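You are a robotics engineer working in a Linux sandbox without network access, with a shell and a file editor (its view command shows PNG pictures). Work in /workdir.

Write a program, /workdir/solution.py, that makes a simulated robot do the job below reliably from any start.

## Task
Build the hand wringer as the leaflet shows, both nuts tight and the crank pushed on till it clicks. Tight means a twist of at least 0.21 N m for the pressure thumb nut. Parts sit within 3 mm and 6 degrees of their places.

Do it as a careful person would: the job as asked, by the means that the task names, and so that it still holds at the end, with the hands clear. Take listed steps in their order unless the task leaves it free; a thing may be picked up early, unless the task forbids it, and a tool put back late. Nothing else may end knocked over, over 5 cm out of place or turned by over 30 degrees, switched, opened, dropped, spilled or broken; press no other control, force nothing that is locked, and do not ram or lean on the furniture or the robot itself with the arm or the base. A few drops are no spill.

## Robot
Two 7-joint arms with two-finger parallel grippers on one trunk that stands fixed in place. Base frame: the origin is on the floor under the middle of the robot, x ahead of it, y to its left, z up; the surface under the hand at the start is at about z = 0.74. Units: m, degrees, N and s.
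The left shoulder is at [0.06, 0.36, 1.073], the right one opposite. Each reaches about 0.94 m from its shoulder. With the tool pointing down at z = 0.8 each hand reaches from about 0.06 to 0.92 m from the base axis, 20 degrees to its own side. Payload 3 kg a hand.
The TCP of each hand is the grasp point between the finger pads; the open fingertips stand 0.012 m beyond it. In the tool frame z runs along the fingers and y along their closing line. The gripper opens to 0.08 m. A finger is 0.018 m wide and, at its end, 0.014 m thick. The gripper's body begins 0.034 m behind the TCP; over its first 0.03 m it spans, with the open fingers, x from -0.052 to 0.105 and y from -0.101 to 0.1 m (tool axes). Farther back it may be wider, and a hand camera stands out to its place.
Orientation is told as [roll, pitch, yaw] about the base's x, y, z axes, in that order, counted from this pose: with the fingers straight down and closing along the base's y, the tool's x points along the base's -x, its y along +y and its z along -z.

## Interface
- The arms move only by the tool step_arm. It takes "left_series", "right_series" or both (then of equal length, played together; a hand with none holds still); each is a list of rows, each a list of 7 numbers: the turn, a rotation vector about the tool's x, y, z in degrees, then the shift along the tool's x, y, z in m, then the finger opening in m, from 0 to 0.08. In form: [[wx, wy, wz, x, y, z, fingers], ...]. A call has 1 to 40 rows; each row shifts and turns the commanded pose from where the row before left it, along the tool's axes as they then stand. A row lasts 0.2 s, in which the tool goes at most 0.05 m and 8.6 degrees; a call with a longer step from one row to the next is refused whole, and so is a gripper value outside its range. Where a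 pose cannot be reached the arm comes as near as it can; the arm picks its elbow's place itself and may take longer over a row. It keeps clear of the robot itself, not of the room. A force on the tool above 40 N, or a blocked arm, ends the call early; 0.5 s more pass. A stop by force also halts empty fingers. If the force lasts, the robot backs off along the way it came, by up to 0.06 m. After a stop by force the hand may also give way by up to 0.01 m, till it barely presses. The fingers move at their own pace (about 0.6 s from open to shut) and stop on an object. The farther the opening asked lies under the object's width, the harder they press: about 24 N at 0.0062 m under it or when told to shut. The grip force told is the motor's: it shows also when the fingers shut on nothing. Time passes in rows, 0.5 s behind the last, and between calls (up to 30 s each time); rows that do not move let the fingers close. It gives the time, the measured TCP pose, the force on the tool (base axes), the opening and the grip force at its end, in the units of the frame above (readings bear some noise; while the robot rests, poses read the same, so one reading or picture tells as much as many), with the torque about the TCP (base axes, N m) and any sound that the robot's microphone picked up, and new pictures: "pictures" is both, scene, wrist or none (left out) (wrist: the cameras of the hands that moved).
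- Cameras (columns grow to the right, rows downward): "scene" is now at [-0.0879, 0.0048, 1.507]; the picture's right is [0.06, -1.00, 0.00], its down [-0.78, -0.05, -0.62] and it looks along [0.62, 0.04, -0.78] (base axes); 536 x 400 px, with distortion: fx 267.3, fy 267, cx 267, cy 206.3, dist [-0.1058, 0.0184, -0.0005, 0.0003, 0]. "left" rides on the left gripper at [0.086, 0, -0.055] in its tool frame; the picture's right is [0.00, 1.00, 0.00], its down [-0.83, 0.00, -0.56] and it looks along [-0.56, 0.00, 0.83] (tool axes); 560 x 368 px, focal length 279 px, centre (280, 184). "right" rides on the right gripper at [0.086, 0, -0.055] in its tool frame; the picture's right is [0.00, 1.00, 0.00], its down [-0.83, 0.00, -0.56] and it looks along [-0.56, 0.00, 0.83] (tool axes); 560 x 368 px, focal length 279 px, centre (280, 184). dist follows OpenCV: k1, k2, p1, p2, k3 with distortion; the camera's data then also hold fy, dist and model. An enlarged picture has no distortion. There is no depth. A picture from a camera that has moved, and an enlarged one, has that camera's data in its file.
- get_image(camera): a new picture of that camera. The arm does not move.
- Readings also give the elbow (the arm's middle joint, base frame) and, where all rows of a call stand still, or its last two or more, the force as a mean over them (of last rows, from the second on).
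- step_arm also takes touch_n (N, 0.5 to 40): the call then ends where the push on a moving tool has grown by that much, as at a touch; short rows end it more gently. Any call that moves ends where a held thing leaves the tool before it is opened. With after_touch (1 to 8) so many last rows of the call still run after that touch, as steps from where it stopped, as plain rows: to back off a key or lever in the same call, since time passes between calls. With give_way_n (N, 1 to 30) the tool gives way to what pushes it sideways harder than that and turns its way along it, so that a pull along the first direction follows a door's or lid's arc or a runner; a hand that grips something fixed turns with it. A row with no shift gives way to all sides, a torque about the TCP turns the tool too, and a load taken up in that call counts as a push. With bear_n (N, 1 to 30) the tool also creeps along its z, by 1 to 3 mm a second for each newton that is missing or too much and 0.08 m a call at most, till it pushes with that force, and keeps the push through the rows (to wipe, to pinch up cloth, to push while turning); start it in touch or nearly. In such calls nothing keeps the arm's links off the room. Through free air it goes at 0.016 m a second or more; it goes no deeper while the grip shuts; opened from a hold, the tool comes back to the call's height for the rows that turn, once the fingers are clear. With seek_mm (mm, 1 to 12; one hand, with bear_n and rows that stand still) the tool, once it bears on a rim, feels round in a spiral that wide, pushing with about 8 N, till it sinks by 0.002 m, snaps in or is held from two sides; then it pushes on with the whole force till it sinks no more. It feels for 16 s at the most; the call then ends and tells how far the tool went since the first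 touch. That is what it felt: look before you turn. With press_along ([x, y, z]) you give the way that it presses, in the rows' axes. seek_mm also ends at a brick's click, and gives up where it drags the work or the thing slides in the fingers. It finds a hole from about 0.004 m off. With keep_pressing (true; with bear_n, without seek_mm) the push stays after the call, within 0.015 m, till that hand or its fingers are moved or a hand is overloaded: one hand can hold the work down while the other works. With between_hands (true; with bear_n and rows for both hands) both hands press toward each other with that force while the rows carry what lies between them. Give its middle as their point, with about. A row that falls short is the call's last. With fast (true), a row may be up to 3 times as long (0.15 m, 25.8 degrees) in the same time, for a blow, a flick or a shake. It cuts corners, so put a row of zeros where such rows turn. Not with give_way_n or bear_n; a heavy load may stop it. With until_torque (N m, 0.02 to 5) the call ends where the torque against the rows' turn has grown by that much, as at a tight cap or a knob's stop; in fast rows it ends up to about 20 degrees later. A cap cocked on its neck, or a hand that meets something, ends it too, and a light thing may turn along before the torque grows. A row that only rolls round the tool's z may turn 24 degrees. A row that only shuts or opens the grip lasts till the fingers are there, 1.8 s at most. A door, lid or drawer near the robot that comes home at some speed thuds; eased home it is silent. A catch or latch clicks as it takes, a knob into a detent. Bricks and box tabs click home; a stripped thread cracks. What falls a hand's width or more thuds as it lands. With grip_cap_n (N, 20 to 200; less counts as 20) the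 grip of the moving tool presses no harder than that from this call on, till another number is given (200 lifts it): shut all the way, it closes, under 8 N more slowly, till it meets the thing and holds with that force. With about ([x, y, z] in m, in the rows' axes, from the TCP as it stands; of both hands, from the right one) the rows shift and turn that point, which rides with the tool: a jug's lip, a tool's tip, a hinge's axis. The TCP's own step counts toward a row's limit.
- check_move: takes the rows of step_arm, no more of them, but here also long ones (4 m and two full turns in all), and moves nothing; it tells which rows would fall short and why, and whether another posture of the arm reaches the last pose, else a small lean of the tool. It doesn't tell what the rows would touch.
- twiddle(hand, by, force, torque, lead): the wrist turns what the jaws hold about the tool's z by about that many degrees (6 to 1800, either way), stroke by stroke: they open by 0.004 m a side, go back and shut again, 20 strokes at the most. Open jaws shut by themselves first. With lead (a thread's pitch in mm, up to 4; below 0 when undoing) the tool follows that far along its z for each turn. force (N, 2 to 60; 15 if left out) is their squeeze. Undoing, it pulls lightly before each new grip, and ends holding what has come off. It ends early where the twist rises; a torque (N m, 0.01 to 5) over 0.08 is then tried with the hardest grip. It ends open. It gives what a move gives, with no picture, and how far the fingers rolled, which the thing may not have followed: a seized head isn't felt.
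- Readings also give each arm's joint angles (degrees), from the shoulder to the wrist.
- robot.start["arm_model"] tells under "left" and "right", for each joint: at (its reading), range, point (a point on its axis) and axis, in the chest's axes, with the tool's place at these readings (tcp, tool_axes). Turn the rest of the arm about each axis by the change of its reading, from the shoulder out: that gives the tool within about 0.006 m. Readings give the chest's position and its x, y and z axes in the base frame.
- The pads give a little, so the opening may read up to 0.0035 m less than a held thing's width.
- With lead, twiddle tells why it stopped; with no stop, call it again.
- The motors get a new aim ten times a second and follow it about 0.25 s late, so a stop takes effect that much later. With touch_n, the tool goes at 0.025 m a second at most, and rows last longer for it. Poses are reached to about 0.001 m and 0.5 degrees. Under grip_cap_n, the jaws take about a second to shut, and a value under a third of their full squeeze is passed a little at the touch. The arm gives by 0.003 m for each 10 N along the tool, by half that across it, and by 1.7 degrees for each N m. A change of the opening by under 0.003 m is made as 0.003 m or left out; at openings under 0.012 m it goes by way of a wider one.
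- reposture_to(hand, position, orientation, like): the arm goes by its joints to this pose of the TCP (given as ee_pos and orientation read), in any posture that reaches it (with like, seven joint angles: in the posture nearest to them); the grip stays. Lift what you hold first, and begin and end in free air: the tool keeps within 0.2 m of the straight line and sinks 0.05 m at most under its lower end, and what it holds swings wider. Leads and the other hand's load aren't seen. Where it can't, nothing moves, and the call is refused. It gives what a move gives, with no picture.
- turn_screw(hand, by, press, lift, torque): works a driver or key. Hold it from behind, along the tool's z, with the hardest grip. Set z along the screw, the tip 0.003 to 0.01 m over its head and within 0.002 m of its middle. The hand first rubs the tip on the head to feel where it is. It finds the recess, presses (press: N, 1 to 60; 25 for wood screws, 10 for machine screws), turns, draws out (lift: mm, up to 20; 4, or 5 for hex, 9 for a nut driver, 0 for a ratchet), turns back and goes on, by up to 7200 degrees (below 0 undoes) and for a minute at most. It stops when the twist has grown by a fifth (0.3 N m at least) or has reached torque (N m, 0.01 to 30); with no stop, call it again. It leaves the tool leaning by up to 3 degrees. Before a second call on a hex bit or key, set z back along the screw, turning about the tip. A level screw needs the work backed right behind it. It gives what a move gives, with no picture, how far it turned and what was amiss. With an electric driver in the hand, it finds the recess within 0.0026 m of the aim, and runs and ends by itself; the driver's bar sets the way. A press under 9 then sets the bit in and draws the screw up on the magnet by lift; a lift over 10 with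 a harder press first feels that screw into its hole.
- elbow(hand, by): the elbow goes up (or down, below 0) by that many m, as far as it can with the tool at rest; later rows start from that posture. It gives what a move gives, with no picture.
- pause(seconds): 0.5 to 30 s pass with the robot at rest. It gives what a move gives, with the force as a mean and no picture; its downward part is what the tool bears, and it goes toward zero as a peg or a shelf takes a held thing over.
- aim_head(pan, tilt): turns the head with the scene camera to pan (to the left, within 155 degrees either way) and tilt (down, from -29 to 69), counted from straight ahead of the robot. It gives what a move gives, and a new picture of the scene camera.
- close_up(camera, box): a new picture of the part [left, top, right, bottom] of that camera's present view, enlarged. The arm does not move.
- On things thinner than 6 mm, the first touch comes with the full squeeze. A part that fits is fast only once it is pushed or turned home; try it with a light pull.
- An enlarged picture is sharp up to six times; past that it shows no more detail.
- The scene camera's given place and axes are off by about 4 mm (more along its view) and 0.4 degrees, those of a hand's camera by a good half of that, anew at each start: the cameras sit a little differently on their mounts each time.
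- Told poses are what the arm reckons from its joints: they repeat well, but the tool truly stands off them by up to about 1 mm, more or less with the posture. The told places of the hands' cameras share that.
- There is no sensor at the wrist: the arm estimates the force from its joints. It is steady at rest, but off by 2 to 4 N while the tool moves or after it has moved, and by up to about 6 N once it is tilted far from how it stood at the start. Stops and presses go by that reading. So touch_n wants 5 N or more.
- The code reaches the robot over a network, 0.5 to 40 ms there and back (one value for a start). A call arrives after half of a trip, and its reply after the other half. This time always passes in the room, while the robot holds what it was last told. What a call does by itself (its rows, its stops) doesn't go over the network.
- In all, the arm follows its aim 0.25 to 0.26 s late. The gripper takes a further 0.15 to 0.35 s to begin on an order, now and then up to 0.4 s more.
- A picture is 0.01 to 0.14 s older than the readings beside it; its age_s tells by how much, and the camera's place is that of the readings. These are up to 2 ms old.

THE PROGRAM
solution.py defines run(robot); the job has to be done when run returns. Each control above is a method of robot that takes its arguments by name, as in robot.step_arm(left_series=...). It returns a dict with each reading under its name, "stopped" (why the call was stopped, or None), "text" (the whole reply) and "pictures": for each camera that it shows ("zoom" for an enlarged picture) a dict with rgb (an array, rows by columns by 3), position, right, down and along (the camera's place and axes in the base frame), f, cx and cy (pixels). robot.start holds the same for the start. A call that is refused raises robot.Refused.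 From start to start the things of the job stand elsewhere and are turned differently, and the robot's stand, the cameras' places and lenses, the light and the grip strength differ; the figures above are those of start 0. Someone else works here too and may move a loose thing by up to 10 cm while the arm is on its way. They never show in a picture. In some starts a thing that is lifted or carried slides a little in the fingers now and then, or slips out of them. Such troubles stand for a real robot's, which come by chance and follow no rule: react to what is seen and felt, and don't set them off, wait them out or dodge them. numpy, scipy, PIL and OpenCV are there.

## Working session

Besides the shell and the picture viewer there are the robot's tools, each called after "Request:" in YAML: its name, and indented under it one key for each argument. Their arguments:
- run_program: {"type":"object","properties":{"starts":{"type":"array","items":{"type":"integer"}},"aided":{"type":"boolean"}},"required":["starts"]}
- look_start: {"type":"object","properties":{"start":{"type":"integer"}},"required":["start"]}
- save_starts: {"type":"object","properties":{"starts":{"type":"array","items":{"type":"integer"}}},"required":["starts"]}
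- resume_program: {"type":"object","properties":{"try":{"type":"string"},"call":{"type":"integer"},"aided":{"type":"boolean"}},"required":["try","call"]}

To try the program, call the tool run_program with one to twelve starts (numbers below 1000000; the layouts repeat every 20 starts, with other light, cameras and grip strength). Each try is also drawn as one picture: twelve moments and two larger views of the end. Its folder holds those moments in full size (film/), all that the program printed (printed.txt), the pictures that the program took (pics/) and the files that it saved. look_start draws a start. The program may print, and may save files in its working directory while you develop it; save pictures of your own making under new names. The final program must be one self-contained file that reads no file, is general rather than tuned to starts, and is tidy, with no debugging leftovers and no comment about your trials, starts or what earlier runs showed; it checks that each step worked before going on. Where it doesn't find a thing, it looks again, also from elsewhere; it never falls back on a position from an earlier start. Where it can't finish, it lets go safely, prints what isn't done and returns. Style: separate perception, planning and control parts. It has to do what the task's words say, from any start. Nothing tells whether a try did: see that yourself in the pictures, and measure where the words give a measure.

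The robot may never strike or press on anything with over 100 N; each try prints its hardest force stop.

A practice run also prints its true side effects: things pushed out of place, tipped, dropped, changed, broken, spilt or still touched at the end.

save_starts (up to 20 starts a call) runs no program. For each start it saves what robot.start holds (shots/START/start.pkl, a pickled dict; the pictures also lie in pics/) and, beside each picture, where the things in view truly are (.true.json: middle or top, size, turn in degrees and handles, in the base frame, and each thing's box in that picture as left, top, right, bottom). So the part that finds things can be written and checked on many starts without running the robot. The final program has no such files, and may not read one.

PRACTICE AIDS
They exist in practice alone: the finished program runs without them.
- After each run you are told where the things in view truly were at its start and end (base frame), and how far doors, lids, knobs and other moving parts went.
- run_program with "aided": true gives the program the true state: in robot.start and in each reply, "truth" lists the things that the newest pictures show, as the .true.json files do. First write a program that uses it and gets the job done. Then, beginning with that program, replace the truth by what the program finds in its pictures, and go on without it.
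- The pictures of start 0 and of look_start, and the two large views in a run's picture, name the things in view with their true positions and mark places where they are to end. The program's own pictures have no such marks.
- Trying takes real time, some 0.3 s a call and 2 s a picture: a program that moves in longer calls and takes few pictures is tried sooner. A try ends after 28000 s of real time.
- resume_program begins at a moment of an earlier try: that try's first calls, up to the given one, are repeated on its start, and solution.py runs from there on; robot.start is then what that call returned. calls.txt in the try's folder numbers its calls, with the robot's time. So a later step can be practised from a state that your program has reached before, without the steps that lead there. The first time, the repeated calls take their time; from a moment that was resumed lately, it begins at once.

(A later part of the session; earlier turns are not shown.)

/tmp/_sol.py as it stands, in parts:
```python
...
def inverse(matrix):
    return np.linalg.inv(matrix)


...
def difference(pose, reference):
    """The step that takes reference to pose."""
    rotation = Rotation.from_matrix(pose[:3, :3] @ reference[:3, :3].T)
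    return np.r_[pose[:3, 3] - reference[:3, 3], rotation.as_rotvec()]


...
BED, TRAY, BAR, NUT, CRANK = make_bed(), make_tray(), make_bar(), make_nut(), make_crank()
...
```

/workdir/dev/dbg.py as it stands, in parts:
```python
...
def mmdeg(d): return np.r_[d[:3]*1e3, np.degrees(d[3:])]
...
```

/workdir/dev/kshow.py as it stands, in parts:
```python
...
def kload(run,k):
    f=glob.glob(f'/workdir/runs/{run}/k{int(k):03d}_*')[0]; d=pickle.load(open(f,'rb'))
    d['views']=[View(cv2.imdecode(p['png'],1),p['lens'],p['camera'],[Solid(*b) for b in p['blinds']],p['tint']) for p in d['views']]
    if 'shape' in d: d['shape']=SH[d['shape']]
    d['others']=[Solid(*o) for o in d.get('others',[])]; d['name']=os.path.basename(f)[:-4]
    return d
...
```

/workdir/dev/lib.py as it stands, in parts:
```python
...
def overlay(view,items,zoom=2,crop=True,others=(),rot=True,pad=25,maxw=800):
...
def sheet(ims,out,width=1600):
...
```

```bash
cd /workdir; ls runs/028_start86 | grep -v '^k[0-9]\|^state'; ls runs/028_start86/pics | tail -5; cat dev/kshow.py; grep -n "TRAY" src/*.py | cut -c1-190
```

```text
calls.txt
film
film.png
log.txt
pics
printed.txt
solution.py
975_zoom.png
979_right.json
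979_right.png
980_zoom.json
980_zoom.png
# kshow.py run_dir k1 k2 ... -> /tmp/k.png ; overlays of the kept fits
exec(open('/workdir/dev/lib.py').read())
SH={s.name:s for s in list(KIT)+[LEAFLET]}
def kload(run,k):
    f=glob.glob(f'/workdir/runs/{run}/k{int(k):03d}_*')[0]; d=pickle.load(open(f,'rb'))
    d['views']=[View(cv2.imdecode(p['png'],1),p['lens'],p['camera'],[Solid(*b) for b in p['blinds']],p['tint']) for p in d['views']]
    if 'shape' in d: d['shape']=SH[d['shape']]
    d['others']=[Solid(*o) for o in d.get('others',[])]; d['name']=os.path.basename(f)[:-4]
    return d
if __name__=='__main__':
    ims=[]
    for a in sys.argv[2:]:
        k=a.rstrip('wpn'); d=kload(sys.argv[1],k); v=d['views'][-1 if 'w' in a else 0]
        im=overlay(v,[] if 'n' in a else [(d['shape'],d['prior' if 'p' in a else 'pose'])],zoom=1.4,crop=False,others=d['others'])
        cv2.putText(im,d['name']+a[len(k):],(5,18),0,0.6,(0,0,255),2); ims.append(im)
    sheet(ims,'/tmp/k.png')
src/10_models.py:213:BED, TRAY, BAR, NUT, CRANK = make_bed(), make_tray(), make_bar(), make_nut(), make_crank()
src/10_models.py:224:KIT = {BED: 1, BAR: 1, TOP_ROLLER: 1, NUT: 2, CRANK: 1, UPPER: 2, BUFFER: 2, TRAY: 1, DRIVE_ROLLER: 1,
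src/10_models.py:276:        near = np.linalg.norm(offset[:3]) < (3 if self.shape is TRAY else 2.6) * MM
src/10_models.py:312:    return [blocks(LOWER, BED_TOP), long_part(TRAY, BED_TOP + 7.5, 4, 2.5), long_part(DRIVE_ROLLER, DRIVE_AXIS, 9, 2.5),
src/40_planning.py:184:    grasps[TRAY] = lengthwise_grasps(56, 10.5, ((15, -8), (20, -2)), (0, 3))
src/40_planning.py:185:    grasps[TRAY] += [Grasp(at_mm(0, wall, 11) @ grasp_pose(side * Y, -Z, 0), THIN_WALL, 3, True)
src/60_looking.py:198:        thing.pose = fit.pose if seat.shape is TRAY else over(ideal, fit.pose, sight.close.eye)
```

```bash
cd /workdir; for d in runs/027_* runs/028_*; do echo -n "${d##*/} "; grep "SEATED dritr" $d/log.txt | sed -E 's/.*SEATED dritr end 0//' | tr '\n' ';'; echo; done; sed -n 120,235p src/10_models.py
```

```text
027_start74  s=0.81 [ 0.4   0.67  0.56 -0.24  0.19 -0.03];
027_start75  s=0.89 [-0.17  0.39  0.33  0.24 -0.08 -0.21];
027_start76  s=0.87 [-0.96 -0.61 -0.38 -0.44  0.02  0.12];
027_start77  s=0.88 [-0.88 -0.46 -0.15 -0.33 -0.1   0.11];
027_start78  s=0.87 [-0.98  0.11  0.2   0.07  0.11 -0.19];
027_start79  s=0.91 [ 1.06 -0.51  0.26  0.28 -0.12 -0.19];
027_start80  s=0.86 [-0.61 -1.27 -0.08 -1.41  0.14  0.08];
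027_start81  s=0.83 [ 0.31  0.61 -1.43 -1.02  0.19  0.05];
027_start82  s=0.89 [ 0.22 -0.08 -0.49 -0.42  0.13 -0.03];
027_start83  s=0.86 [-0.53  0.13  0.19  0.2   0.01 -0.12];
028_start84  s=0.85 [ 0.6   0.29 -0.01 -0.42  0.1  -0.11];
028_start85  s=0.86 [-0.86 -0.31  0.27  0.36  0.07 -0.1 ];
028_start86  s=0.76 [ 1.22 -0.25  0.44 -0.16 -0.65  0.34];
028_start87  s=0.83 [-0.69 -1.05  0.22 -1.22 -0.09 -0.53];
028_start88  s=0.88 [-0.87  0.25 -0.26 -1.3   0.26  0.24];
028_start89  s=0.93 [ 0.88 -1.09 -0.66 -0.52  0.11  0.12];
028_start90  s=0.86 [ 0.69 -0.13  0.49  0.26 -0.01 -0.2 ];
028_start91  s=0.83 [-0.94  0.33  0.17 -0.34 -0.03 -0.38];
028_start92  s=0.87 [ 0.6   0.47  0.33  0.21 -0.07  0.09];
028_start93  s=0.89 [-1.21  0.4   0.23  0.28 -0.08  0.14];
        """The quarter turns that would bring it the right way up."""
        return round(1 - max(twin[2, 2] for twin in self.equivalents(pose)))

    def looks_alike(self, pose, other, within=1.0):
        return angle(self.nearest_twin(pose, other), other) < within


FLIPS = [np.eye(4), turn(Z, 180), turn(X, 180), turn(Y, 180)]


def make_block(name, colour, thickness, height, grooves):
    """A block with x across its thickness; grooves lists its grooved faces (+1 top, -1 bottom)."""
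    half, top, edges = thickness / 2, height / 2, []
    for face in (-1, 1):
        z, gap = face * top, 7.3 if face in grooves else 0
        for side in (-1, 1):
            edges += [polyline([(-half, side * 27, z), (half, side * 27, z)], 1.5),
                      polyline([(face * half, side * 27, -top), (face * half, side * 27, top)], 1.5),
                      arc((0, side * ROD_Y, z), X, Y, HOLE, 1.2)]
            edges += [polyline([(x, side * gap, z), (x, side * 27, z)], 1.5) for x in (-half, half)]
            if gap:
                edges += [polyline([(-half, side * gap, z), (half, side * gap, z)], 3),
                          arc((side * half, 0, z), Y, -face * Z, 6, 1.5, 180)]
    either_way_up = len(grooves) != 1
    rests = [np.eye(4), turn(Y, 90), turn(X, 90)] + ([] if either_way_up else [turn(X, 180)])
    return Shape(name, colour, [box((-half, half), (-27, 27), (-top, top))], edges, 1.5, rests,
                 FLIPS if either_way_up else FLIPS[:2])


def make_roller(name, colour, long_end):
    """A roller along x, its longer shaft toward +x."""
    solids = [cylinder((-66, 0, 0), (66, 0, 0), 18)]
    edges = []
    for side, end in ((-1, 109), (1, long_end)):
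        solids += [cylinder((side * 66, 0, 0), (side * 88, 0, 0), 8),
                   cylinder((side * 88, 0, 0), (side * (end - 0.5), 0, 0), 4.9)]
        edges += [arc((side * x, 0, 0), Y, Z, r, 1.0) for x, r in ((67.8, 16.8), (88, 7.9), (end - 0.2, 4.2))]
    return Shape(name, colour, solids, edges, 3, twins=FLIPS[:2 if long_end == 109 else 1], axis=X)


def make_bed():
    """The bed, with its origin on the table under its middle and the tall rods at (+, +) and (-, -)."""
    slab = (-114.6, 114.6), (-49.6, 49.6), (4.8, 19.1)
    solids, edges = [box(*slab)], box_edges(*slab, 3)
    for x, y in grid((-ROD_X, ROD_X), (-ROD_Y, ROD_Y)):
        top, tip, taper = (TALL_ROD, 3, 1) if x * y > 0 else (SHORT_ROD, 2, 5)
        solids.append(cylinder((x, y, BED_TOP), (x, y, top - taper), 3.9))
        edges.append(arc((x, y, top + 0.2), X, Y, tip, 1.0))
    return Shape("bed", GREEN, solids, edges, 3, stand=4.8 * MM)


def make_tray():
    edges = []
    for side in (-1, 1):
        for inset, z in ((0.2, 7.3), (0.2, -4.5)):
            edges += [polyline([(-63, side * (28 - inset), z), (63, side * (28 - inset), z)], 3),
                      polyline([(side * (70 - inset), -21, z), (side * (70 - inset), 21, z)], 1.0)]
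    return Shape("drip tray", WHITE, [box((-69.8, 69.8), (-27.8, 27.8), (-4.5, 7.3))], edges, 3, stand=3 * MM)


def make_bar():
    slab = (-111.8, 111.8), (-26.9, 26.9), (-5.9, 5.9)
    holes = [arc(centre, X, Y, HOLE, 1.0) for centre in grid((-ROD_X, ROD_X), (-ROD_Y, ROD_Y), (-6, 6))]
    return Shape("top bar", GREEN, [box(*slab)], box_edges(*slab, 3) + holes, 3, twins=FLIPS)


def make_nut():
    """A knurled disc with a boss under it."""
    solids = [cylinder((0, 0, -3), (0, 0, 7), 14.9), cylinder((0, 0, -7), (0, 0, -3), 8.6)]
    edges = [arc((0, 0, z), X, Y, r, gap) for r, z, gap in
             ((4.3, 7, 0.5), (14.9, 7, 1), (14.9, -3, 1), (8.6, -7, 1), (4.3, -7, 0.5))]
    return Shape("thumb nut", BRASS, solids, edges, 1.0, [np.eye(4), turn(X, 90), turn(X, 180)], [np.eye(4)], Z)


def make_crank():
    """The crank, with its origin in the middle of the handle and the hub's mouth toward -x."""
    hub = -CRANK_THROW
    solids = [cylinder((-18.5, 0, 0), (18.5, 0, 0), 10.5), cylinder((-53.5, hub, 0), (-23.9, hub, 0), 10.4),
              box((-29.3, -23.9), (hub, 0), (-6.5, 6.5)), cylinder((-29.3, 0, 0), (-23.9, 0, 0), 8)]
    rims = (-53.5, hub, 10.4), (-53.5, hub, 5.4), (-23.9, hub, 10.4), (-29.3, 0, 8), (-18.5, 0, 10.5), (18.5, 0, 10.5)
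    edges = [arc((x, y, 0), Y, Z, radius, 1.2) for x, y, radius in rims]
    edges += [polyline([(x, hub + 9, z), (x, -6, z)], 1.5) for x, z in grid((-29.3, -23.9), (-6.5, 6.5))]
    return Shape("crank", ORANGE, solids, edges, 1.5, [np.eye(4), turn(X, 180)], [np.eye(4)])


def make_leaflet():
    """The leaning card, its origin at the middle of its foot; it faces -x."""
    lean, ranges = turn(Y, 32), ((0, 2), (-211, 211), (0, 322))
    edges = np.vstack(box_edges(*ranges, 5))
    edges = np.c_[apply(lean, edges[:, :3]), edges[:, 3:] @ lean[:3, :3].T]
    return Shape("leaflet", PAPER, [box(*ranges).placed(lean)], [edges], 5, twins=[np.eye(4)])


BED, TRAY, BAR, NUT, CRANK = make_bed(), make_tray(), make_bar(), make_nut(), make_crank()
LEAFLET = make_leaflet()
LOWER = make_block("lower bearing block", GREY, 17.8, 38, (1,))
MIDDLE = make_block("middle bearing block", TAN, 18, 36, (-1, 1))
UPPER = make_block("top bearing block", BROWN, 18, 18, (-1,))
BUFFER = make_block("rubber buffer", BLACK, 17.9, 12, ())
SQUEEZED = {BUFFER: make_block("rubber buffer", BLACK, 17.3, 12, ())}
DRIVE_ROLLER = make_roller("cream drive roller", CREAM, 125)
TOP_ROLLER = make_roller("red top roller", RED, 109)
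BLOCKS = (LOWER, MIDDLE, UPPER, BUFFER)
ROLLERS = (DRIVE_ROLLER, TOP_ROLLER)
KIT = {BED: 1, BAR: 1, TOP_ROLLER: 1, NUT: 2, CRANK: 1, UPPER: 2, BUFFER: 2, TRAY: 1, DRIVE_ROLLER: 1,
       MIDDLE: 2, LOWER: 2}

# The hand in its tool frame.
HAND_BODY = [box((-21, 21), (-102, 102), (-52, -34)), box((-26, 30), (-104, 104), (-106, -52)),
             box((-52, -26), (-45, 45), (-94, -54)), box((72, 112), (-15, 15), (-88, -48)),
             box((30, 72), (-7, 7), (-100, -70)), box((-25, 25), (-95, 95), (-165, -106)),
             cylinder((0, 0, -165), (0, 0, -106), 45), cylinder((0, 0, -300), (0, 0, -165), 55)]
HAND_PROFILE = np.array([(112, -48), (21, -34), (-21, -34), (-52, -54)]) * MM


def fingers(opening):
```

```bash
cd /workdir; python dev/kshow.py 028_start86 48 48n 46 45 2>&1 | tail -3; ls runs/028_start86/*seated* | head -3
```

```text
runs/028_start86/k023_seated_lowbl.pkl
runs/028_start86/k033_seated_lowbl.pkl
runs/028_start86/k048_seated_dritr.pkl
```

View /tmp/k.png

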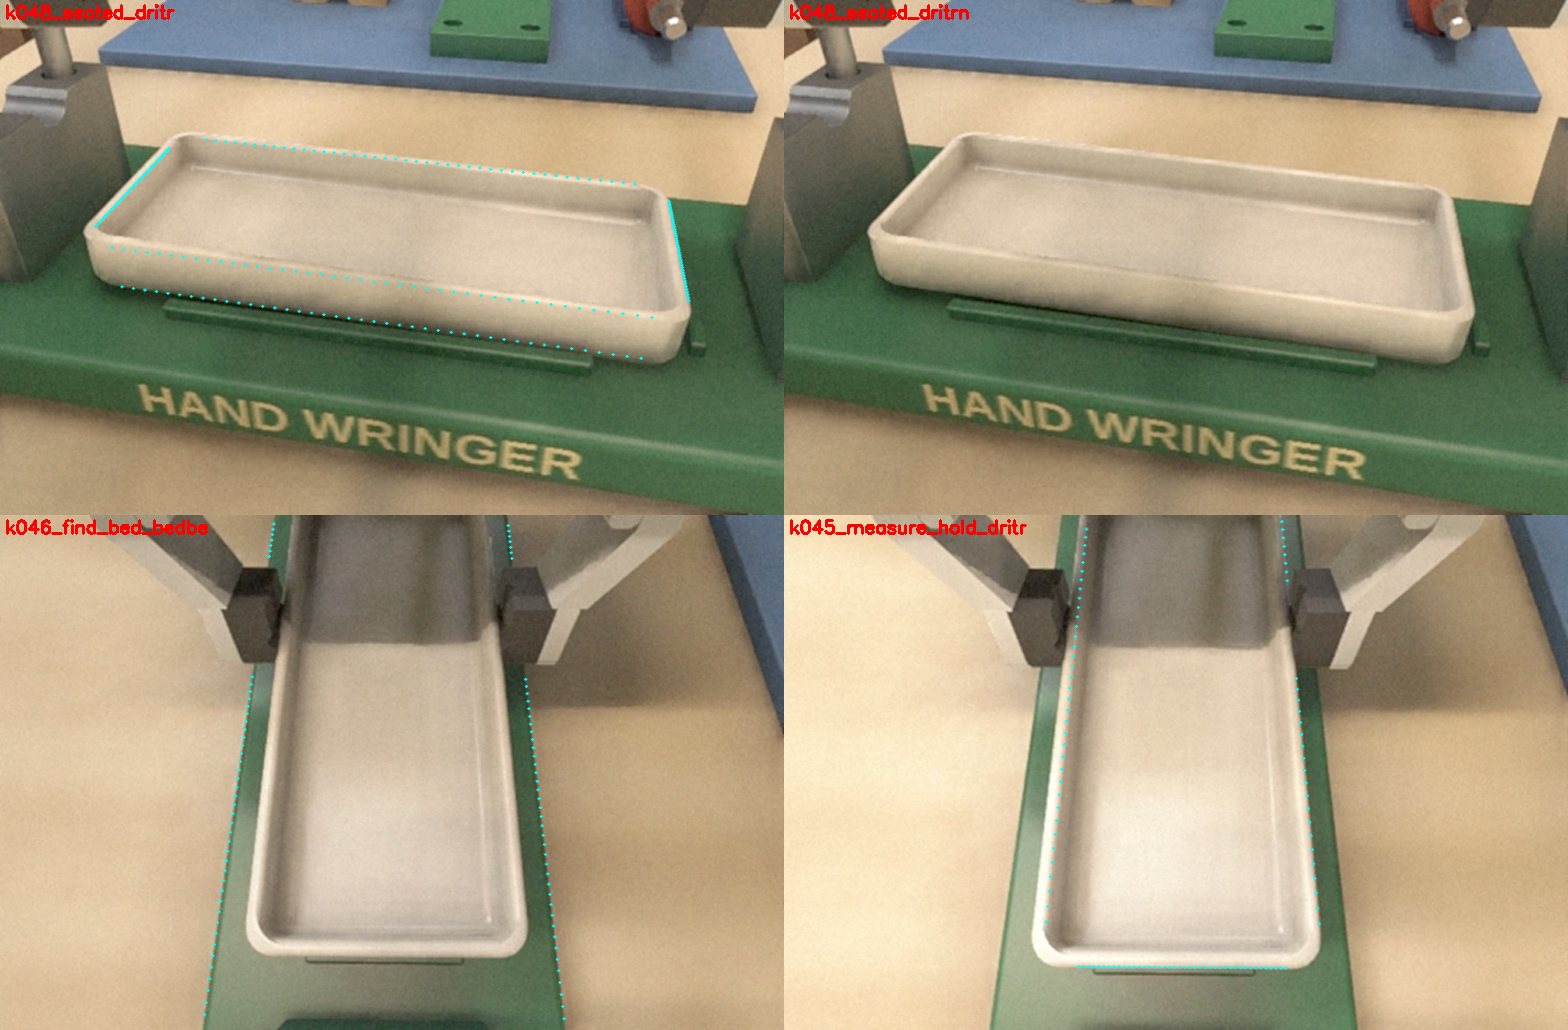

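```bash
cd /workdir; cat src/20_vision.py
```

```text
# ---------------------------------------------------------------- perception: pictures and model fits

def colour_features(rgb):
    logs = np.log(cv2.GaussianBlur(rgb, (0, 0), 0.8) + 4)
    return np.dstack([logs[..., 0] - logs[..., 1], logs[..., 1] - logs[..., 2], logs.mean(2)])


def likeness(features, colour):
    mean, spread = np.float32(colour[0]), np.float32(colour[1])
    return np.exp(-0.5 * np.sum(((features - mean[:features.shape[2]]) / spread[:features.shape[2]]) ** 2, 2))


def gradient_products(rgb):
    logs = np.log(cv2.GaussianBlur(rgb, (0, 0), 1.0) + 25)
    gx, gy = (cv2.Sobel(logs, cv2.CV_32F, *order) / 8 for order in ((1, 0), (0, 1)))
    return np.sum(gx * gx, 2), np.sum(gx * gy, 2), np.sum(gy * gy, 2)


def wood_tint(rgb):
    """The hue of the table's wood in a picture that shows much of it."""
    features = colour_features(rgb)[::4, ::4]
    red, yellow, light = features.transpose(2, 0, 1)
    woody = (red > 0.06) & (red < 0.35) & (yellow > 0.14) & (yellow < 0.5) & (light > 4.5)
    return np.median(features[woody], 0)[:2] if woody.any() else np.float32([0.16, 0.27])


class View:
    """A picture with its camera's pose; blinds are the solids of the hand in front of it."""

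    def __init__(self, rgb, lens, camera, blinds, tint):
        self.rgb, self.camera, self.blinds, self.tint = rgb.astype(np.float32), camera, blinds, tint
        self.f, self.centre = lens[0], np.array(lens[1:]) - 0.5
        self.eye = camera[:3, 3]
        self.extent = np.array(rgb.shape[1::-1])
        self.cache = {}

    def remount(self, correction):
        self.camera = self.camera @ correction
        self.eye = self.camera[:3, 3]

    def cover(self, solids):
        """Counts these solids among those that stand in front of the picture."""
        self.blinds, self.cache = [*self.blinds, *solids], {}

    def cached(self, key, make):
        """Keeps the layers that were used last."""
        value = self.cache.pop(key) if key in self.cache else make()
        self.cache = {**dict(list(self.cache.items())[-9:]), key: value}
        return value

    def to_camera(self, points):
        return (points - self.eye) @ self.camera[:3, :3]

    def project(self, points):
        local = self.to_camera(points)
        return self.f * local[..., :2] / np.maximum(local[..., 2:], 1e-3) + self.centre

    def shows(self, pixels, border=2):
        return np.all((pixels >= border) & (pixels < self.extent - 1 - border), -1)

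    def pixels_per_metre(self, point):
        return self.f / max(0.03, self.to_camera(point)[2])

    def normals(self, points, tangents):
        along = unit(self.project(points + 1e-4 * tangents) - self.project(points))
        return np.c_[-along[:, 1], along[:, 0]]

    def silhouette(self, solids, grown=0):
        """A mask of the pixels that the solids cover."""
        mask = np.zeros(self.rgb.shape[:2], np.uint8)
        for solid in solids:
            points = solid.surface(solid.half.max())
            points = points[self.to_camera(points)[:, 2] > 0.01]
            if len(points) > 2:
                cv2.fillConvexPoly(mask, cv2.convexHull(np.round(self.project(points)).astype(np.int32)), 1)
        return cv2.dilate(mask, np.ones((2 * grown + 1,) * 2, np.uint8)) > 0

    @property
    def clear(self):
        """Where the fingers do not cover the picture."""
        return self.cached("clear", lambda: ~self.silhouette(self.blinds, 3))

    @property
    def features(self):
        """Colours relative to the wood, with the uneven light taken out."""
        def make():
            features = colour_features(self.rgb) - np.float32([*self.tint, 0])
            small = features[::8, ::8]
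            wood, blue = (likeness(small[..., :2], colour) * self.clear[::8, ::8] for colour in (WOOD, BLUE))
            light, weight = wood * small[..., 2] + blue * (small[..., 2] - BLUE[0][2]), wood + blue
            overall = (light.sum() + 5.0) / (weight.sum() + 1)
            light, weight = (cv2.GaussianBlur(a.astype(np.float32), (0, 0), 6) for a in (light, weight))
            features[..., 2] -= cv2.resize((light + 0.02 * overall) / (weight + 0.02), tuple(self.extent))
            return features
        return self.cached("features", make)

    def colour_map(self, colour):
        """How likely each pixel has this colour rather than that of the table or a board."""
        def make():
            ground = self.cached("ground", lambda: [likeness(self.features, c) for c in (WOOD, BLUE)])
            own = likeness(self.features, colour)
            others = sum(g for g, c in zip(ground, (WOOD, BLUE)) if c is not colour)
            return (own / (own + others + 0.04) * self.clear).astype(np.float32)
        return self.cached(colour, make)

    @property
    def detail(self):
        """How much the surroundings of each pixel have edges that run more than one way (0 to 1)."""
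        def make():
            xx, xy, yy = (cv2.GaussianBlur(a * self.clear, (0, 0), 10) for a in gradient_products(self.rgb))
            weaker = np.maximum(xx + yy - np.hypot(xx - yy, 2 * xy), 0) / 2
            return weaker / (weaker + 0.025 ** 2)
        return self.cached("detail", make)

    def edge_maps(self, corner, far_corner, pooling):
        """Edge strength in eight directions over a part of the picture, pooled and blurred."""
        xx, xy, yy = gradient_products(self.rgb[corner[1]:far_corner[1], corner[0]:far_corner[0]])
        power = np.hypot(xx - yy, 2 * xy)
        strength, direction = power / (power + 0.035 ** 2), np.arctan2(2 * xy, xx - yy) * np.float32(4 / np.pi)
        maps = []
        for index in range(8):
            layer = strength * np.clip(1.6 - np.abs((direction - index + 4) % 8 - 4), 0, 1)
            layer = cv2.dilate(layer, np.ones((pooling | 1,) * 2, np.uint8))
            maps.append(cv2.GaussianBlur(layer[pooling // 2::pooling, pooling // 2::pooling], (0, 0), 0.7))
        return np.array(maps)

    def find_edges(self, pixels, normals, reach):
        """Offset along each normal to the likeliest edge within reach, and its strength (0 to 1)."""
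        step = max(0.5, reach / 12)
        offsets = step * np.arange(-int(reach / step) - 3, int(reach / step) + 4)
        blur = max(0.7, round(step))
        smooth = self.cached(("smooth", blur), lambda: cv2.GaussianBlur(self.rgb, (0, 0), blur))
        lines = pixels[:, None] + offsets[:, None] * normals[:, None]
        sideways = np.c_[normals[:, 1], -normals[:, 0]][:, None]
        profile = sum(cv2.remap(smooth, (lines + k * sideways).astype(np.float32), None, cv2.INTER_LINEAR,
                                borderMode=cv2.BORDER_REPLICATE) for k in (-1.2, 0, 1.2)) / 3
        slope = np.linalg.norm(profile[:, 4:] - profile[:, :-4], axis=2) / (4 * step)
        before, peak, after = slope[:, :-2], slope[:, 1:-1], slope[:, 2:]
        contrast = peak * max(1.0, step) / (profile[:, 3:-3].mean(2) + 25)
        strength = contrast ** 2 / (contrast ** 2 + 0.04 ** 2) * ((peak >= before) & (peak > after))
        best = np.argmax(strength * contrast ** 0.25 * np.exp(-0.5 * (offsets[3:-3] / (0.7 * reach)) ** 2), 1)
        chosen = np.arange(len(best)), best
        fraction = 0.5 * (before - after)[chosen] / np.minimum((before - 2 * peak + after)[chosen], -1e-6)
        return offsets[3:-3][best] + step * np.clip(fraction, -0.5, 0.5), strength[chosen]


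def visible_outline(view, shape, pose, others=()):
    points, tangents = shape.outline(pose, view.eye)
    seen = view.shows(view.project(points), 4) & ~hidden(points, view.eye, (*view.blinds, *others), 0.4 * MM)
    return points[seen], tangents[seen]


def colour_probes(view, shape, pose, margin, shares=(0.45, 0.8)):
    """Points that show within the coloured solid's silhouette, and others just round it."""
    points = apply(pose, shape.hull)
    rim = points[cv2.convexHull(view.project(points).astype(np.float32), returnPoints=False).ravel()]
    rim = polyline(np.vstack([rim, rim[:1]]) / MM, shape.size / MM / 10)
    middle, sight = rim[:, :3].mean(0), unit(rim[:, :3] - view.eye)
    outward = unit(np.cross(rim[:, 3:], sight))
    outward *= np.sign(np.sum(outward * (rim[:, :3] - middle), 1))[:, None]
    inside = np.vstack([middle + share * (rim[:, :3] - middle) for share in shares])
    return inside, rim[:, :3] + margin * outward


def scan(view, shape, poses, shifts, tolerance, colour_weight=1.0, others=()):
    """For each pose the shift that matches the picture best: a list of (score, pose), best first."""
    scale = view.pixels_per_metre(poses[0][:3, 3])
    pooling = max(1, round(tolerance * scale / 1.5))
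    corners = np.vstack([apply(pose, thinned(shape.points, 60)) for pose in poses])
    reach = np.linalg.norm(shifts, axis=1).max() * scale * 1.3 + 6 * pooling + 10
    corner = np.clip(view.project(corners).min(0) - reach, 0, view.extent - 1).astype(int)
    far_corner = np.clip(view.project(corners).max(0) + reach, 0, view.extent).astype(int)
    if np.any(far_corner - corner < 4 * pooling):
        return []
    edges = view.edge_maps(corner, far_corner, pooling)
    pooled = np.s_[corner[1] + pooling // 2:far_corner[1]:pooling, corner[0] + pooling // 2:far_corner[0]:pooling]
    clear = np.pad(view.clear[pooled], 1).astype(np.float32)
    colour = np.pad(view.colour_map(shape.colour)[pooled], 1) if colour_weight else clear
    edges = np.pad(edges, ((0, 0), (1, 1), (1, 1))) * clear
    offsets = (shifts @ view.camera[:3, :3]).astype(np.float32)[:, None]
    origin = ((view.centre - corner - pooling // 2) / pooling + 1.5).astype(np.float32)

    def mean_at(layers, points, first=0):
        local = view.to_camera(points).astype(np.float32) + offsets
        zoom = np.float32(view.f / pooling) / np.maximum(local[..., 2], 0.01)
        column = np.clip((local[..., 0] * zoom + origin[0]).astype(np.int32), 0, clear.shape[1] - 1)
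        row = np.clip((local[..., 1] * zoom + origin[1]).astype(np.int32), 0, clear.shape[0] - 1)
        index = row * clear.shape[1] + column
        return layers.take(index + first * clear.size).sum(1) / (clear.take(index).sum(1) + 0.1 * len(points))

    results = []
    for pose in poses:
        points, tangents = shape.outline(pose, view.eye)
        seen = np.flatnonzero(~hidden(points, view.eye, others))
        distinct = np.unique(np.round(view.project(points[seen]) / pooling) @ [1, 1e4], return_index=True)[1]
        seen = thinned(seen[np.sort(distinct)], 160)
        points, tangents = points[seen], tangents[seen]
        if len(points) < 10:
            continue
        normals = view.normals(points, tangents)
        score = mean_at(edges, points, np.round(np.arctan2(normals[:, 1], normals[:, 0]) * 8 / np.pi).astype(int) % 8)
        if colour_weight:
            inside, outside = colour_probes(view, shape, pose, 0.8 * tolerance + 1.5 * MM)
            score = score + colour_weight * (mean_at(colour, inside) - 0.7 * mean_at(colour, outside))
        results.append((float(score.max()), shift(shifts[score.argmax()]) @ pose))
    return sorted(results, key=lambda result: -result[0])


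def stiffness(shifts_mm, turns_degrees, frame=np.eye(4)):
    """Weights that hold a fit to its prior, from the spreads along and about the frame's axes."""
    spreads = np.r_[np.broadcast_to(shifts_mm, 3) * MM, np.radians(np.broadcast_to(turns_degrees, 3))]
    axes = np.kron(np.eye(2), frame[:3, :3])
    return axes @ np.diag(spreads ** -2.0) @ axes.T


@dataclass(eq=False)
class Fit:
    """A fitted pose; support is the share of its edges found, weights its inverse covariance."""
    pose: np.ndarray
    support: float = 0.0
    count: int = 0
    weights: np.ndarray = None


def refine(views, shape, pose, hold, reach, prior=None, others=()):
    """Draws the model's edges onto those in the pictures, starting within reach (m) of them."""
    prior = pose if prior is None else prior
    for share in (1.0, 0.7, 0.45, 0.25, 0.1, 0.0):
        slopes, misses, trusts, scales = [], [], [], []
        for view in views:
            points, tangents = visible_outline(view, shape, pose, others)
            if len(points) < 5:
                continue
            scale = view.pixels_per_metre(pose[:3, 3])
            pixels_reach = max(share * reach * scale, 2.5, 0.6 * MM * scale)
            normals, local = view.normals(points, tangents), view.to_camera(points)
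            miss, strength = view.find_edges(view.project(points), normals, pixels_reach)
            across = np.c_[normals, -np.sum(normals * local[:, :2], 1) / local[:, 2]] * view.f / local[:, 2:]
            across = across @ view.camera[:3, :3].T
            slopes.append(np.c_[across, np.cross(points - pose[:3, 3], across)])
            misses.append(miss)
            trusts.append(strength)
            scales.append(np.full(len(miss), pixels_reach / 3))
        if not slopes:
            return Fit(pose)
        slopes, misses, trusts, scales = map(np.concatenate, (slopes, misses, trusts, scales))
        step, off = np.zeros(6), difference(pose, prior)
        for widening in (3, 1.5, 1, 1):
            weight = trusts / (1 + ((misses - slopes @ step) / (widening * scales)) ** 2) ** 2 / (1.5 * scales) ** 2
            weights = slopes.T @ (slopes * weight[:, None])
            step = np.linalg.solve(weights + hold, slopes.T @ (weight * misses) - hold @ off)
        pose = nudged(pose, step)
    found = trusts * np.exp(-0.5 * ((misses - slopes @ step) / (1.5 * scales)) ** 2)
    return Fit(pose, float(found.mean()), len(found), weights)


def track(views, shape, pose, shifts_mm, turns_degrees, frame=np.eye(4), others=()):
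    """Fits the shape near the pose, searching twice as far as the spreads along and about the frame's axes."""
    windows = 2 * MM * np.broadcast_to(shifts_mm, 3)
    tolerance = max(MM, windows.max() / 8)
    shifts = grid(*[steps(-w, w, tolerance) if w > 2.5 * MM else [0] for w in windows]) @ frame[:3, :3].T
    loosest = np.argmax(turns_degrees)
    swing, step = 2 * turns_degrees[loosest], np.degrees(3 * tolerance / shape.size)
    poses = [turned(pose, frame[:3, loosest], a) for a in (steps(-swing, swing, step) if swing > step else [0])]
    starts = [pose] + [start for _, start in scan(views[0], shape, poses, shifts, tolerance, 0, others)[:2]]
    hold = stiffness(shifts_mm, turns_degrees, frame)
    fits = [refine(views, shape, start, hold, 1.5 * tolerance, pose, others) for start in starts]
    return max(fits, key=lambda fit: fit.support + 0.03 * (fit is fits[0]))


def tempered(view, shape, seen, expected, pivot):
    """The seen pose drawn toward the expected one in depth and about the pivot axis, as far as they agree otherwise."""
    middle = visible_outline(view, shape, seen)[0].mean(0)
    sight, change = unit(middle - view.eye), expected @ inverse(seen)
    offset, swing = apply(change, middle) - middle, difference(change, np.eye(4))[3:] @ pivot
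    aside = np.linalg.norm(np.cross(offset, sight))
    trust = 0.85 / (1 + (aside / (1.5 * MM)) ** 4 + (swing * shape.size / (4.5 * MM)) ** 4)
    return nudged(shift(middle), trust * np.r_[(offset @ sight) * sight, swing * pivot]) @ shift(-middle) @ seen


def over(place, seen, eye):
    """The seen pose slid along the line of sight, where a picture tells least, to stand over or on the place."""
    sight, offset = unit(seen[:3, 3] - eye), (seen - place)[:3, 3]
    slide = -(offset[:2] @ sight[:2]) / (sight[:2] @ sight[:2] + 0.06)
    return shift(np.clip(slide, -5 * MM, 5 * MM) * sight) @ seen


def hand_eye(views, bed):
    """The correction to a camera's told pose that makes its pictures of the bed agree, and the bed's pose."""
    fits = [track([view], BED, bed, (6, 6, 4), (0.4, 0.4, 1.5)) for view in views]
    pairs = [(view, refine([view], BED, fit.pose, stiffness(6, 2), 2 * MM)) for view, fit in zip(views, fits)]
    pairs = [(view, fit) for view, fit in pairs if fit.support > 0.55]
    arm_error = inverse(stiffness(0.5, 0.08))
    roots = [np.linalg.cholesky(inverse(inverse(fit.weights + np.eye(6)) + arm_error)).T for _, fit in pairs]
    spreads = np.r_[np.array([3, 3, 4]) * MM, np.radians([0.3, 0.3, 0.3]), np.array([10, 10, 0.5]) * MM, np.radians(3)]

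    def unpack(scaled):
        values = scaled * spreads
        return nudged(np.eye(4), values[:6]), nudged(bed, np.r_[values[6:9], 0, 0, values[9]])

    def misfit(scaled):
        correction, pose = unpack(scaled)
        return np.concatenate([root @ difference(view.camera @ correction @ inverse(view.camera) @ fit.pose, pose)
                               for (view, fit), root in zip(pairs, roots)] + [scaled])

    return unpack(least_squares(misfit, np.zeros(10), loss="soft_l1", f_scale=2).x) if len(pairs) > 1 else None
```

```bash
cd /workdir; sed -n 1,120p src/10_models.py; sed -n 300,316p src/10_models.py; cat dev/lib.py
```

```text
# ---------------------------------------------------------------- models (tables in mm)

TABLE_Z = 0.74
BOARD_THICKNESS = 9 * MM
BED_TOP = 20
ROD_X, ROD_Y, TALL_ROD, SHORT_ROD = 98, 18, 149, 136
HOLE = 4.6
DRIVE_AXIS = 57.5
CRANK_THROW = 43
HUB = at_mm(y=-CRANK_THROW)
THREAD_PITCH = 1.25

# Colours are (log r/g, log g/b, log brightness) relative to the wood: mean, then spread.
WOOD = ((0.0, 0.0, 0.0), (0.04, 0.065, 0.35))
BLUE = ((-0.5, -0.58, -0.5), (0.17, 0.14, 0.5))
GREEN = ((-0.65, 0.11, -0.75), (0.25, 0.14, 0.6))
GREY = ((-0.08, -0.16, -0.4), (0.07, 0.08, 0.5))
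TAN = ((0.07, 0.14, -0.1), (0.07, 0.1, 0.45))
BROWN = ((0.37, 0.06, -0.9), (0.15, 0.15, 0.5))
BLACK = ((-0.09, -0.19, -1.45), (0.1, 0.11, 0.45))
BRASS = ((0.2, 0.95, -0.7), (0.13, 0.3, 0.7))
RED = ((0.8, 0.08, -0.75), (0.2, 0.15, 0.5))
WHITE = ((-0.09, -0.17, 0.25), (0.06, 0.07, 0.3))
CREAM = ((-0.08, -0.09, 0.2), (0.06, 0.06, 0.35))
ORANGE = ((0.34, 0.36, -0.4), (0.12, 0.17, 0.5))
PAPER = ((-0.07, -0.14, 0.1), (0.06, 0.07, 0.35))


def polyline(corners, spacing):
    """Points and tangents along the corners."""
    corners = np.array(corners, float)
    along = np.r_[0, np.cumsum(np.linalg.norm(np.diff(corners, axis=0), axis=1))]
    marks = steps(0, along[-1], spacing)
    points = np.stack([np.interp(marks, along, column) for column in corners.T], 1)
    return np.c_[(points[1:] + points[:-1]) / 2 * MM, unit(np.diff(points, axis=0))]


def arc(centre, first, second, radius, spacing, span=360):
    """Points and tangents on a circle that sets out from axis first toward axis second."""
    count = max(6, round(np.radians(span) * radius / spacing))
    turns = np.radians(span) * (np.arange(count)[:, None] + 0.5) / count
    points = np.array(centre) + radius * (np.cos(turns) * first + np.sin(turns) * second)
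    return np.c_[points * MM, np.cos(turns) * second - np.sin(turns) * first]


def box_edges(x, y, z, spacing):
    corners = grid(x, y, z)
    return [polyline([a, b], spacing) for a, b in itertools.combinations(corners, 2) if np.sum(a != b) == 1]


@dataclass(eq=False)
class Shape:
    """A kind of thing. Its first solid is the one that bears its colour."""
    name: str
    colour: tuple
    solids: list
    edges: list
    spacing: float
    rests: list = field(default_factory=lambda: [np.eye(4)])
    twins: list = field(default_factory=lambda: [np.eye(4), turn(Z, 180)])
    axis: np.ndarray = None
    stand: float = 0.0

    def __post_init__(self):
        self.edges = np.vstack(self.edges)
        surfaces = [solid.surface(max(6, 2 * self.spacing) * MM) for solid in self.solids]
        self.points = np.vstack(surfaces)
        self.core = np.vstack([0.75 * points + 0.25 * points.mean(0) for points in surfaces])
        self.size = float(np.ptp(self.points, axis=0).max())
        self.hull = self.solids[0].surface(self.size / 3)

    def resting(self, rest, yaw, x, y, level):
        """The pose in which it lies on a level surface."""
        pose = turn(Z, yaw) @ rest
        return moved_to(pose, [x, y, level + self.stand - apply(pose, self.points)[:, 2].min()])

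    def outline(self, pose, eye):
        """Points and tangents of the edges that show from the eye."""
        seen_from = apply(inverse(pose), eye)
        edges = np.vstack([self.edges] + [s.flanks(seen_from, self.spacing * MM) for s in self.solids if s.round])
        edges = edges[~hidden(edges[:, :3], seen_from, self.solids)]
        return apply(pose, edges[:, :3]), edges[:, 3:] @ pose[:3, :3].T

    def nearest_twin(self, pose, reference):
        """Of the poses in which it looks the same, the one turned least from the reference."""
        poses = [pose @ twin for twin in self.twins]
        if self.axis is not None:
            poses = [p @ turn(self.axis, np.degrees(difference(inverse(p) @ reference, np.eye(4))[3:] @ self.axis))
                     for p in poses]
        return min(poses, key=lambda p: angle(p, reference))

    @cached_property
    def attitudes(self):
        """All the different ways of lying on the table: pairs of a rest and a yaw."""
        step = 12 if self.size < 0.1 else 5
        result = []
        for rest in self.rests:
            span = next(yaw for yaw in (step, 180, 360) if self.looks_alike(turn(Z, yaw) @ rest, rest))
            result += [(rest, yaw) for yaw in range(0, span, step)]
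        return result

    def leaning(self, pose, most):
        """The resting pose tipped about its two level axes, by so many steps in all."""
        extents = np.ptp(self.points, axis=0)
        first, second = (index for index in range(3) if abs(pose[2, index]) < 0.5)
        strides = np.minimum(15, np.degrees(0.02 / extents[[second, first]]))
        counts = grid(*[range(-most, most + 1)] * 2)
        return [pose @ turn(np.eye(3)[first], a) @ turn(np.eye(3)[second], b)
                for a, b in counts[np.abs(counts).sum(1) <= most] * strides]

    def equivalents(self, pose):
        """Poses in which it looks the same, a round thing spun in steps from where its y axis is level."""
        poses = [pose @ twin for twin in self.twins]
        if self.axis is None:
            return poses
        return [p @ turn(self.axis, heading(np.array([p[2, :3] @ np.cross(self.axis, Y), -p[2, 1]])) + spin)
                for p in poses for spin in range(0, 360, 15)]

    def tumbles(self, pose):
        """The quarter turns that would bring it the right way up."""
def make_steps():
    """The seats in the leaflet's order, those of one kind together; the crank's end of the bed is +x."""
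    def blocks(shape, bottom):
        height = shape.solids[0].half[2] / MM
        return [Seat(shape, at_mm(end * ROD_X, 0, bottom + height), (TALL_ROD - bottom) * MM,
                     (SHORT_ROD - 8 - bottom) * MM) for end in (-1, 1)]

    def long_part(shape, height, lead, catch):
        return [Seat(shape, at_mm(z=height), lead * MM, catch * MM)]

    nuts = [Seat(NUT, at_mm(end * ROD_X, end * ROD_Y, 143), 13 * MM, 10.5 * MM) for end in (-1, 1)]
    crank = [Seat(CRANK, at_mm(108 + 53.5, CRANK_THROW, DRIVE_AXIS), 17 * MM, 6.5 * MM, X)]
    return [blocks(LOWER, BED_TOP), long_part(TRAY, BED_TOP + 7.5, 4, 2.5), long_part(DRIVE_ROLLER, DRIVE_AXIS, 9, 2.5),
            blocks(MIDDLE, 58), long_part(TOP_ROLLER, 94, 9, 2.5), blocks(UPPER, 94), blocks(BUFFER, 112),
            long_part(BAR, 130, TALL_ROD - 124, 5), nuts, crank]


import glob,pickle,sys,os,time
_src=''.join(open(f).read() for f in sorted(glob.glob('/workdir/src/*.py')))
open('/tmp/_sol.py','w').write(_src)
exec(compile(_src,'/tmp/_sol.py','exec'))
np.set_printoptions(precision=2,suppress=True,linewidth=170)
R0_=np.diag([-1.,1,-1])
_al=unit(np.array([-0.562,0,0.827])); _M=shift([0.086,0,-0.055]); _M[:3,:3]=np.c_[Y,np.cross(_al,Y),_al]
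def oldview(f,opening=0.08,mount=np.eye(4),tint=None):
    p=pickle.load(open(f,'rb')) if isinstance(f,str) else f
    cam=shift(p['position']); cam[:3,:3]=Rotation.from_matrix(np.c_[p['right'],p['down'],p['along']]).as_matrix()
    tool=cam@inverse(_M)
    rgb=p['rgb'].astype(np.float32)
    v=View(rgb,(p['f'],p['cx'],p['cy']),cam@mount,[s.placed(tool) for s in fingers(opening)],wood_tint(rgb) if tint is None else tint)
    v.tool=tool; v.truth=p.get('truth'); v.nominal=cam; v.raw=p
    return v
def overlay(view,items,zoom=2,crop=True,others=(),rot=True,pad=25,maxw=800):
    allp=[view.project(visible_outline(view,s,p,others)[0]) for s,p in items]
    a=np.vstack(allp) if allp else np.zeros((0,2))
    lo,hi=np.array([0,0]),view.extent
    if crop and len(a): lo=np.clip(a.min(0)-pad,0,None).astype(int); hi=np.minimum(a.max(0)+pad,view.extent).astype(int)
    zoom=min(zoom,maxw/max(hi-lo))
    im=cv2.resize((255*(view.rgb[lo[1]:hi[1],lo[0]:hi[0],::-1]/255)**0.75).clip(0,255).astype(np.uint8),None,fx=zoom,fy=zoom,interpolation=cv2.INTER_CUBIC)
    for u in (a-lo+0.5)*zoom-0.5: cv2.circle(im,tuple(np.round(u*16).astype(int)),14,(255,255,0),-1,cv2.LINE_AA,4)
    return np.ascontiguousarray(im[::-1,::-1]) if rot else im
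def sheet(ims,out,width=1600):
    rows=[[]]
    for i in ims:
        if sum(j.shape[1] for j in rows[-1])+i.shape[1]>width and rows[-1]: rows.append([])
        rows[-1].append(i)
    W=max(sum(j.shape[1] for j in r) for r in rows)
    S=np.zeros((sum(max(j.shape[0] for j in r) for r in rows),W,3),np.uint8);y=0
    for r in rows:
        x=0
        for j in r: S[y:y+j.shape[0],x:x+j.shape[1]]=j;x+=j.shape[1]
        y+=max(j.shape[0] for j in r)
    cv2.imwrite(out,S)
def mmdeg(d): return np.r_[d[:3]*1e3,np.degrees(d[3:])]
NAMES={'wringer bed':BED,'lower bearing block':LOWER,'middle bearing block':MIDDLE,'top bearing block':UPPER,'rubber buffer':BUFFER,'drip tray':TRAY,'cream drive roller':DRIVE_ROLLER,'red top roller':TOP_ROLLER,'top bar':BAR,'pressure thumb nut':NUT,'crank':CRANK}
WANT={BED:1,LOWER:2,MIDDLE:2,UPPER:2,BUFFER:2,TRAY:1,DRIVE_ROLLER:1,TOP_ROLLER:1,BAR:1,NUT:2,CRANK:1}
def truth_of(s):
    import json
    out=[]
    for f in glob.glob(f'/workdir/shots/{s%20}/pics/*.true.json'):
        d=json.load(open(f))
        for t in (d if isinstance(d,list) else d.get('things',d)):
            if t['name'] in NAMES and not any(o['name']==t['name'] and o['centre']==t['centre'] for o in out): out.append(t)
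    return out
def centre_of(t):
    p=apply(t.pose,t.shape.points); 
    if t.shape is BED: return t.pose[:3,3]+[0,0,.075]
    return apply(t.pose,(t.shape.points.min(0)+t.shape.points.max(0))/2)
def loadview(f):
    p=pickle.load(open(f,'rb'))
    v=View(cv2.imdecode(p['png'],1),p['lens'],p['camera'],[Solid(*b) for b in p['blinds']],p['tint']); v.raw=p
    return v
```

```bash
cd /workdir; ls runs | sed 's/_.*//' | uniq -c | tail -12; ls runs/02[3-8]_*/k*measure_hold_dritr* | wc -l; ls runs/02[3-8]_*/k*seated_dritr* | wc -l; python dev/kshow.py 028_start86 42 43 45 45p 2>&1 | tail -3; grep -n "def hidden" -A22 src/00_geometry.py; grep -n "class Hold" -A30 src/*.py | cut -c1-170
```

```text
      1 017
      1 018
      1 019
      1 020
      1 021
      1 022
     10 023
      1 024
     10 025
      1 026
     10 027
     10 028
119
37
163:def hidden(points, eye, solids, grown=-0.3 * MM):
164-    """Which of the points the solids hide from the eye."""
165-    return sum((solid.hides(points, eye, grown) for solid in solids), np.zeros(len(points), bool))
166-
167-
168-def box(x, y, z):
169-    """A box from its ranges in mm."""
170-    ranges = np.array([x, y, z], float) * MM
171-    return Solid(shift(ranges.mean(1)), np.abs(ranges[:, 1] - ranges[:, 0]) / 2)
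172-
173-
174-def cylinder(start, end, radius):
175-    """A cylinder between two points, in mm."""
176-    start, end = np.array(start, float) * MM, np.array(end, float) * MM
177-    pose = shift((start + end) / 2)
178-    pose[:3, :3] = Rotation.align_vectors([unit(end - start)], [Z])[0].as_matrix()
179-    return Solid(pose, np.array([radius * MM, radius * MM, np.linalg.norm(end - start) / 2]), True)
180-
181-
src/50_control.py:150:class Hold:
src/50_control.py-151-    """A thing in a hand. The tool's pose in the thing's frame was gripped at first and is grasp now."""
src/50_control.py-152-    hand: str
src/50_control.py-153-    thing: Thing
src/50_control.py-154-    gripped: np.ndarray
src/50_control.py-155-    grasp: np.ndarray
src/50_control.py-156-    width: float
src/50_control.py-157-    origin: np.ndarray
src/50_control.py-158-
src/50_control.py-159-    def stance(self, tool):
src/50_control.py-160-        return Stance(self.hand, Grasp(self.grasp, self.width), tool, 0, 0)
src/50_control.py-161-
src/50_control.py-162-    def load(self):
src/50_control.py-163-        return apply(inverse(self.grasp), self.thing.shape.points)
src/50_control.py-164-
src/50_control.py-165-    def has_slid(self):
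src/50_control.py-166-        return distance(self.grasp, self.gripped) > 9 * MM or angle(self.grasp, self.gripped) > 14
src/50_control.py-167-
src/50_control.py-168-
src/50_control.py-169-class Mover:
src/50_control.py-170-    """Moves the hands about the scene and keeps track of what they hold."""
src/50_control.py-171-
src/50_control.py-172-    def __init__(self, arms, reach, scene):
src/50_control.py-173-        self.arms, self.reach, self.scene, self.hold = arms, reach, scene, None
src/50_control.py-174-
src/50_control.py-175-    def obstacles(self):
src/50_control.py-176-        return obstacles_in(self.scene, self.hold and self.hold.thing)
src/50_control.py-177-
src/50_control.py-178-    def path(self, hand, corners, pace=1.0):
src/50_control.py-179-        ends = zip([self.arms.pose(hand), *corners], corners)
src/50_control.py-180-        return [pose for start, goal in ends for pose in self.reach[hand].line(start, goal, pace)]
```

View /tmp/k.png

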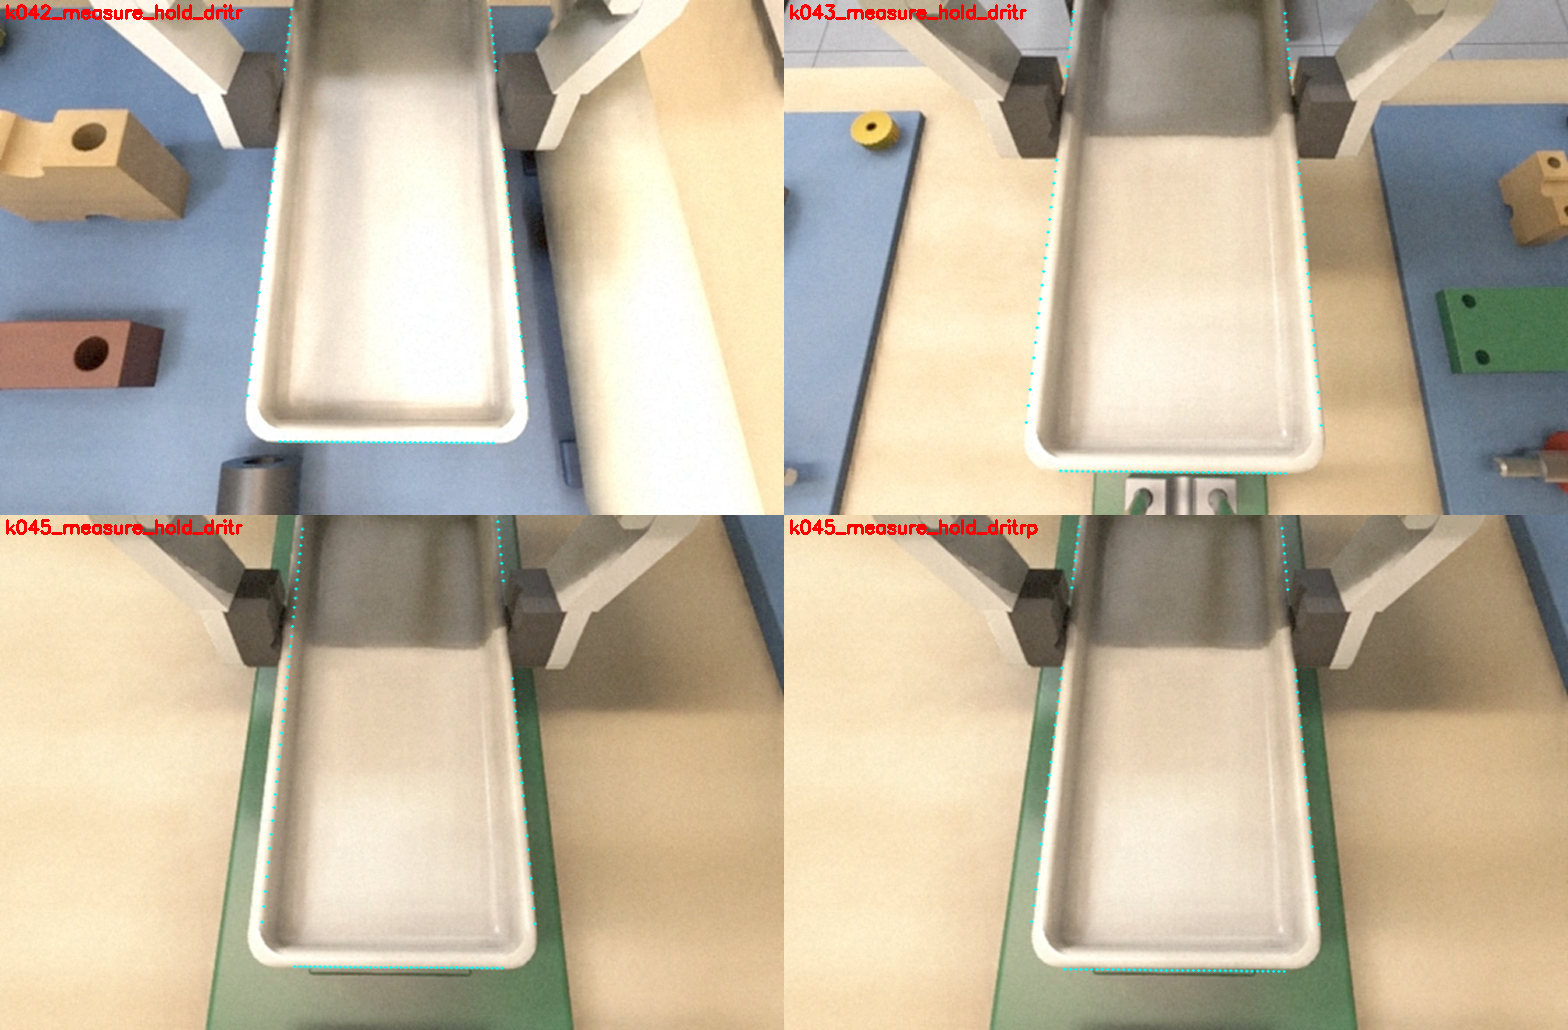

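```bash
cd /workdir; cat > /tmp/t1.py <<'E'
exec(open('/workdir/dev/kshow.py').read().split("if __name__")[0])
d=kload('028_start86',45); v=d['views'][0]
print(mmdeg(difference(inverse(d['frame'])@d['pose'],inverse(d['frame'])@d['prior'])))
ims=[overlay(v,[(TRAY,d[k])],zoom=3,maxw=900) for k in('prior','pose')]
sheet(ims,'/tmp/k.png')
E
python /tmp/t1.py
```

```text
[-1.03 -1.23  3.47  0.12 -0.8  -0.17]
```

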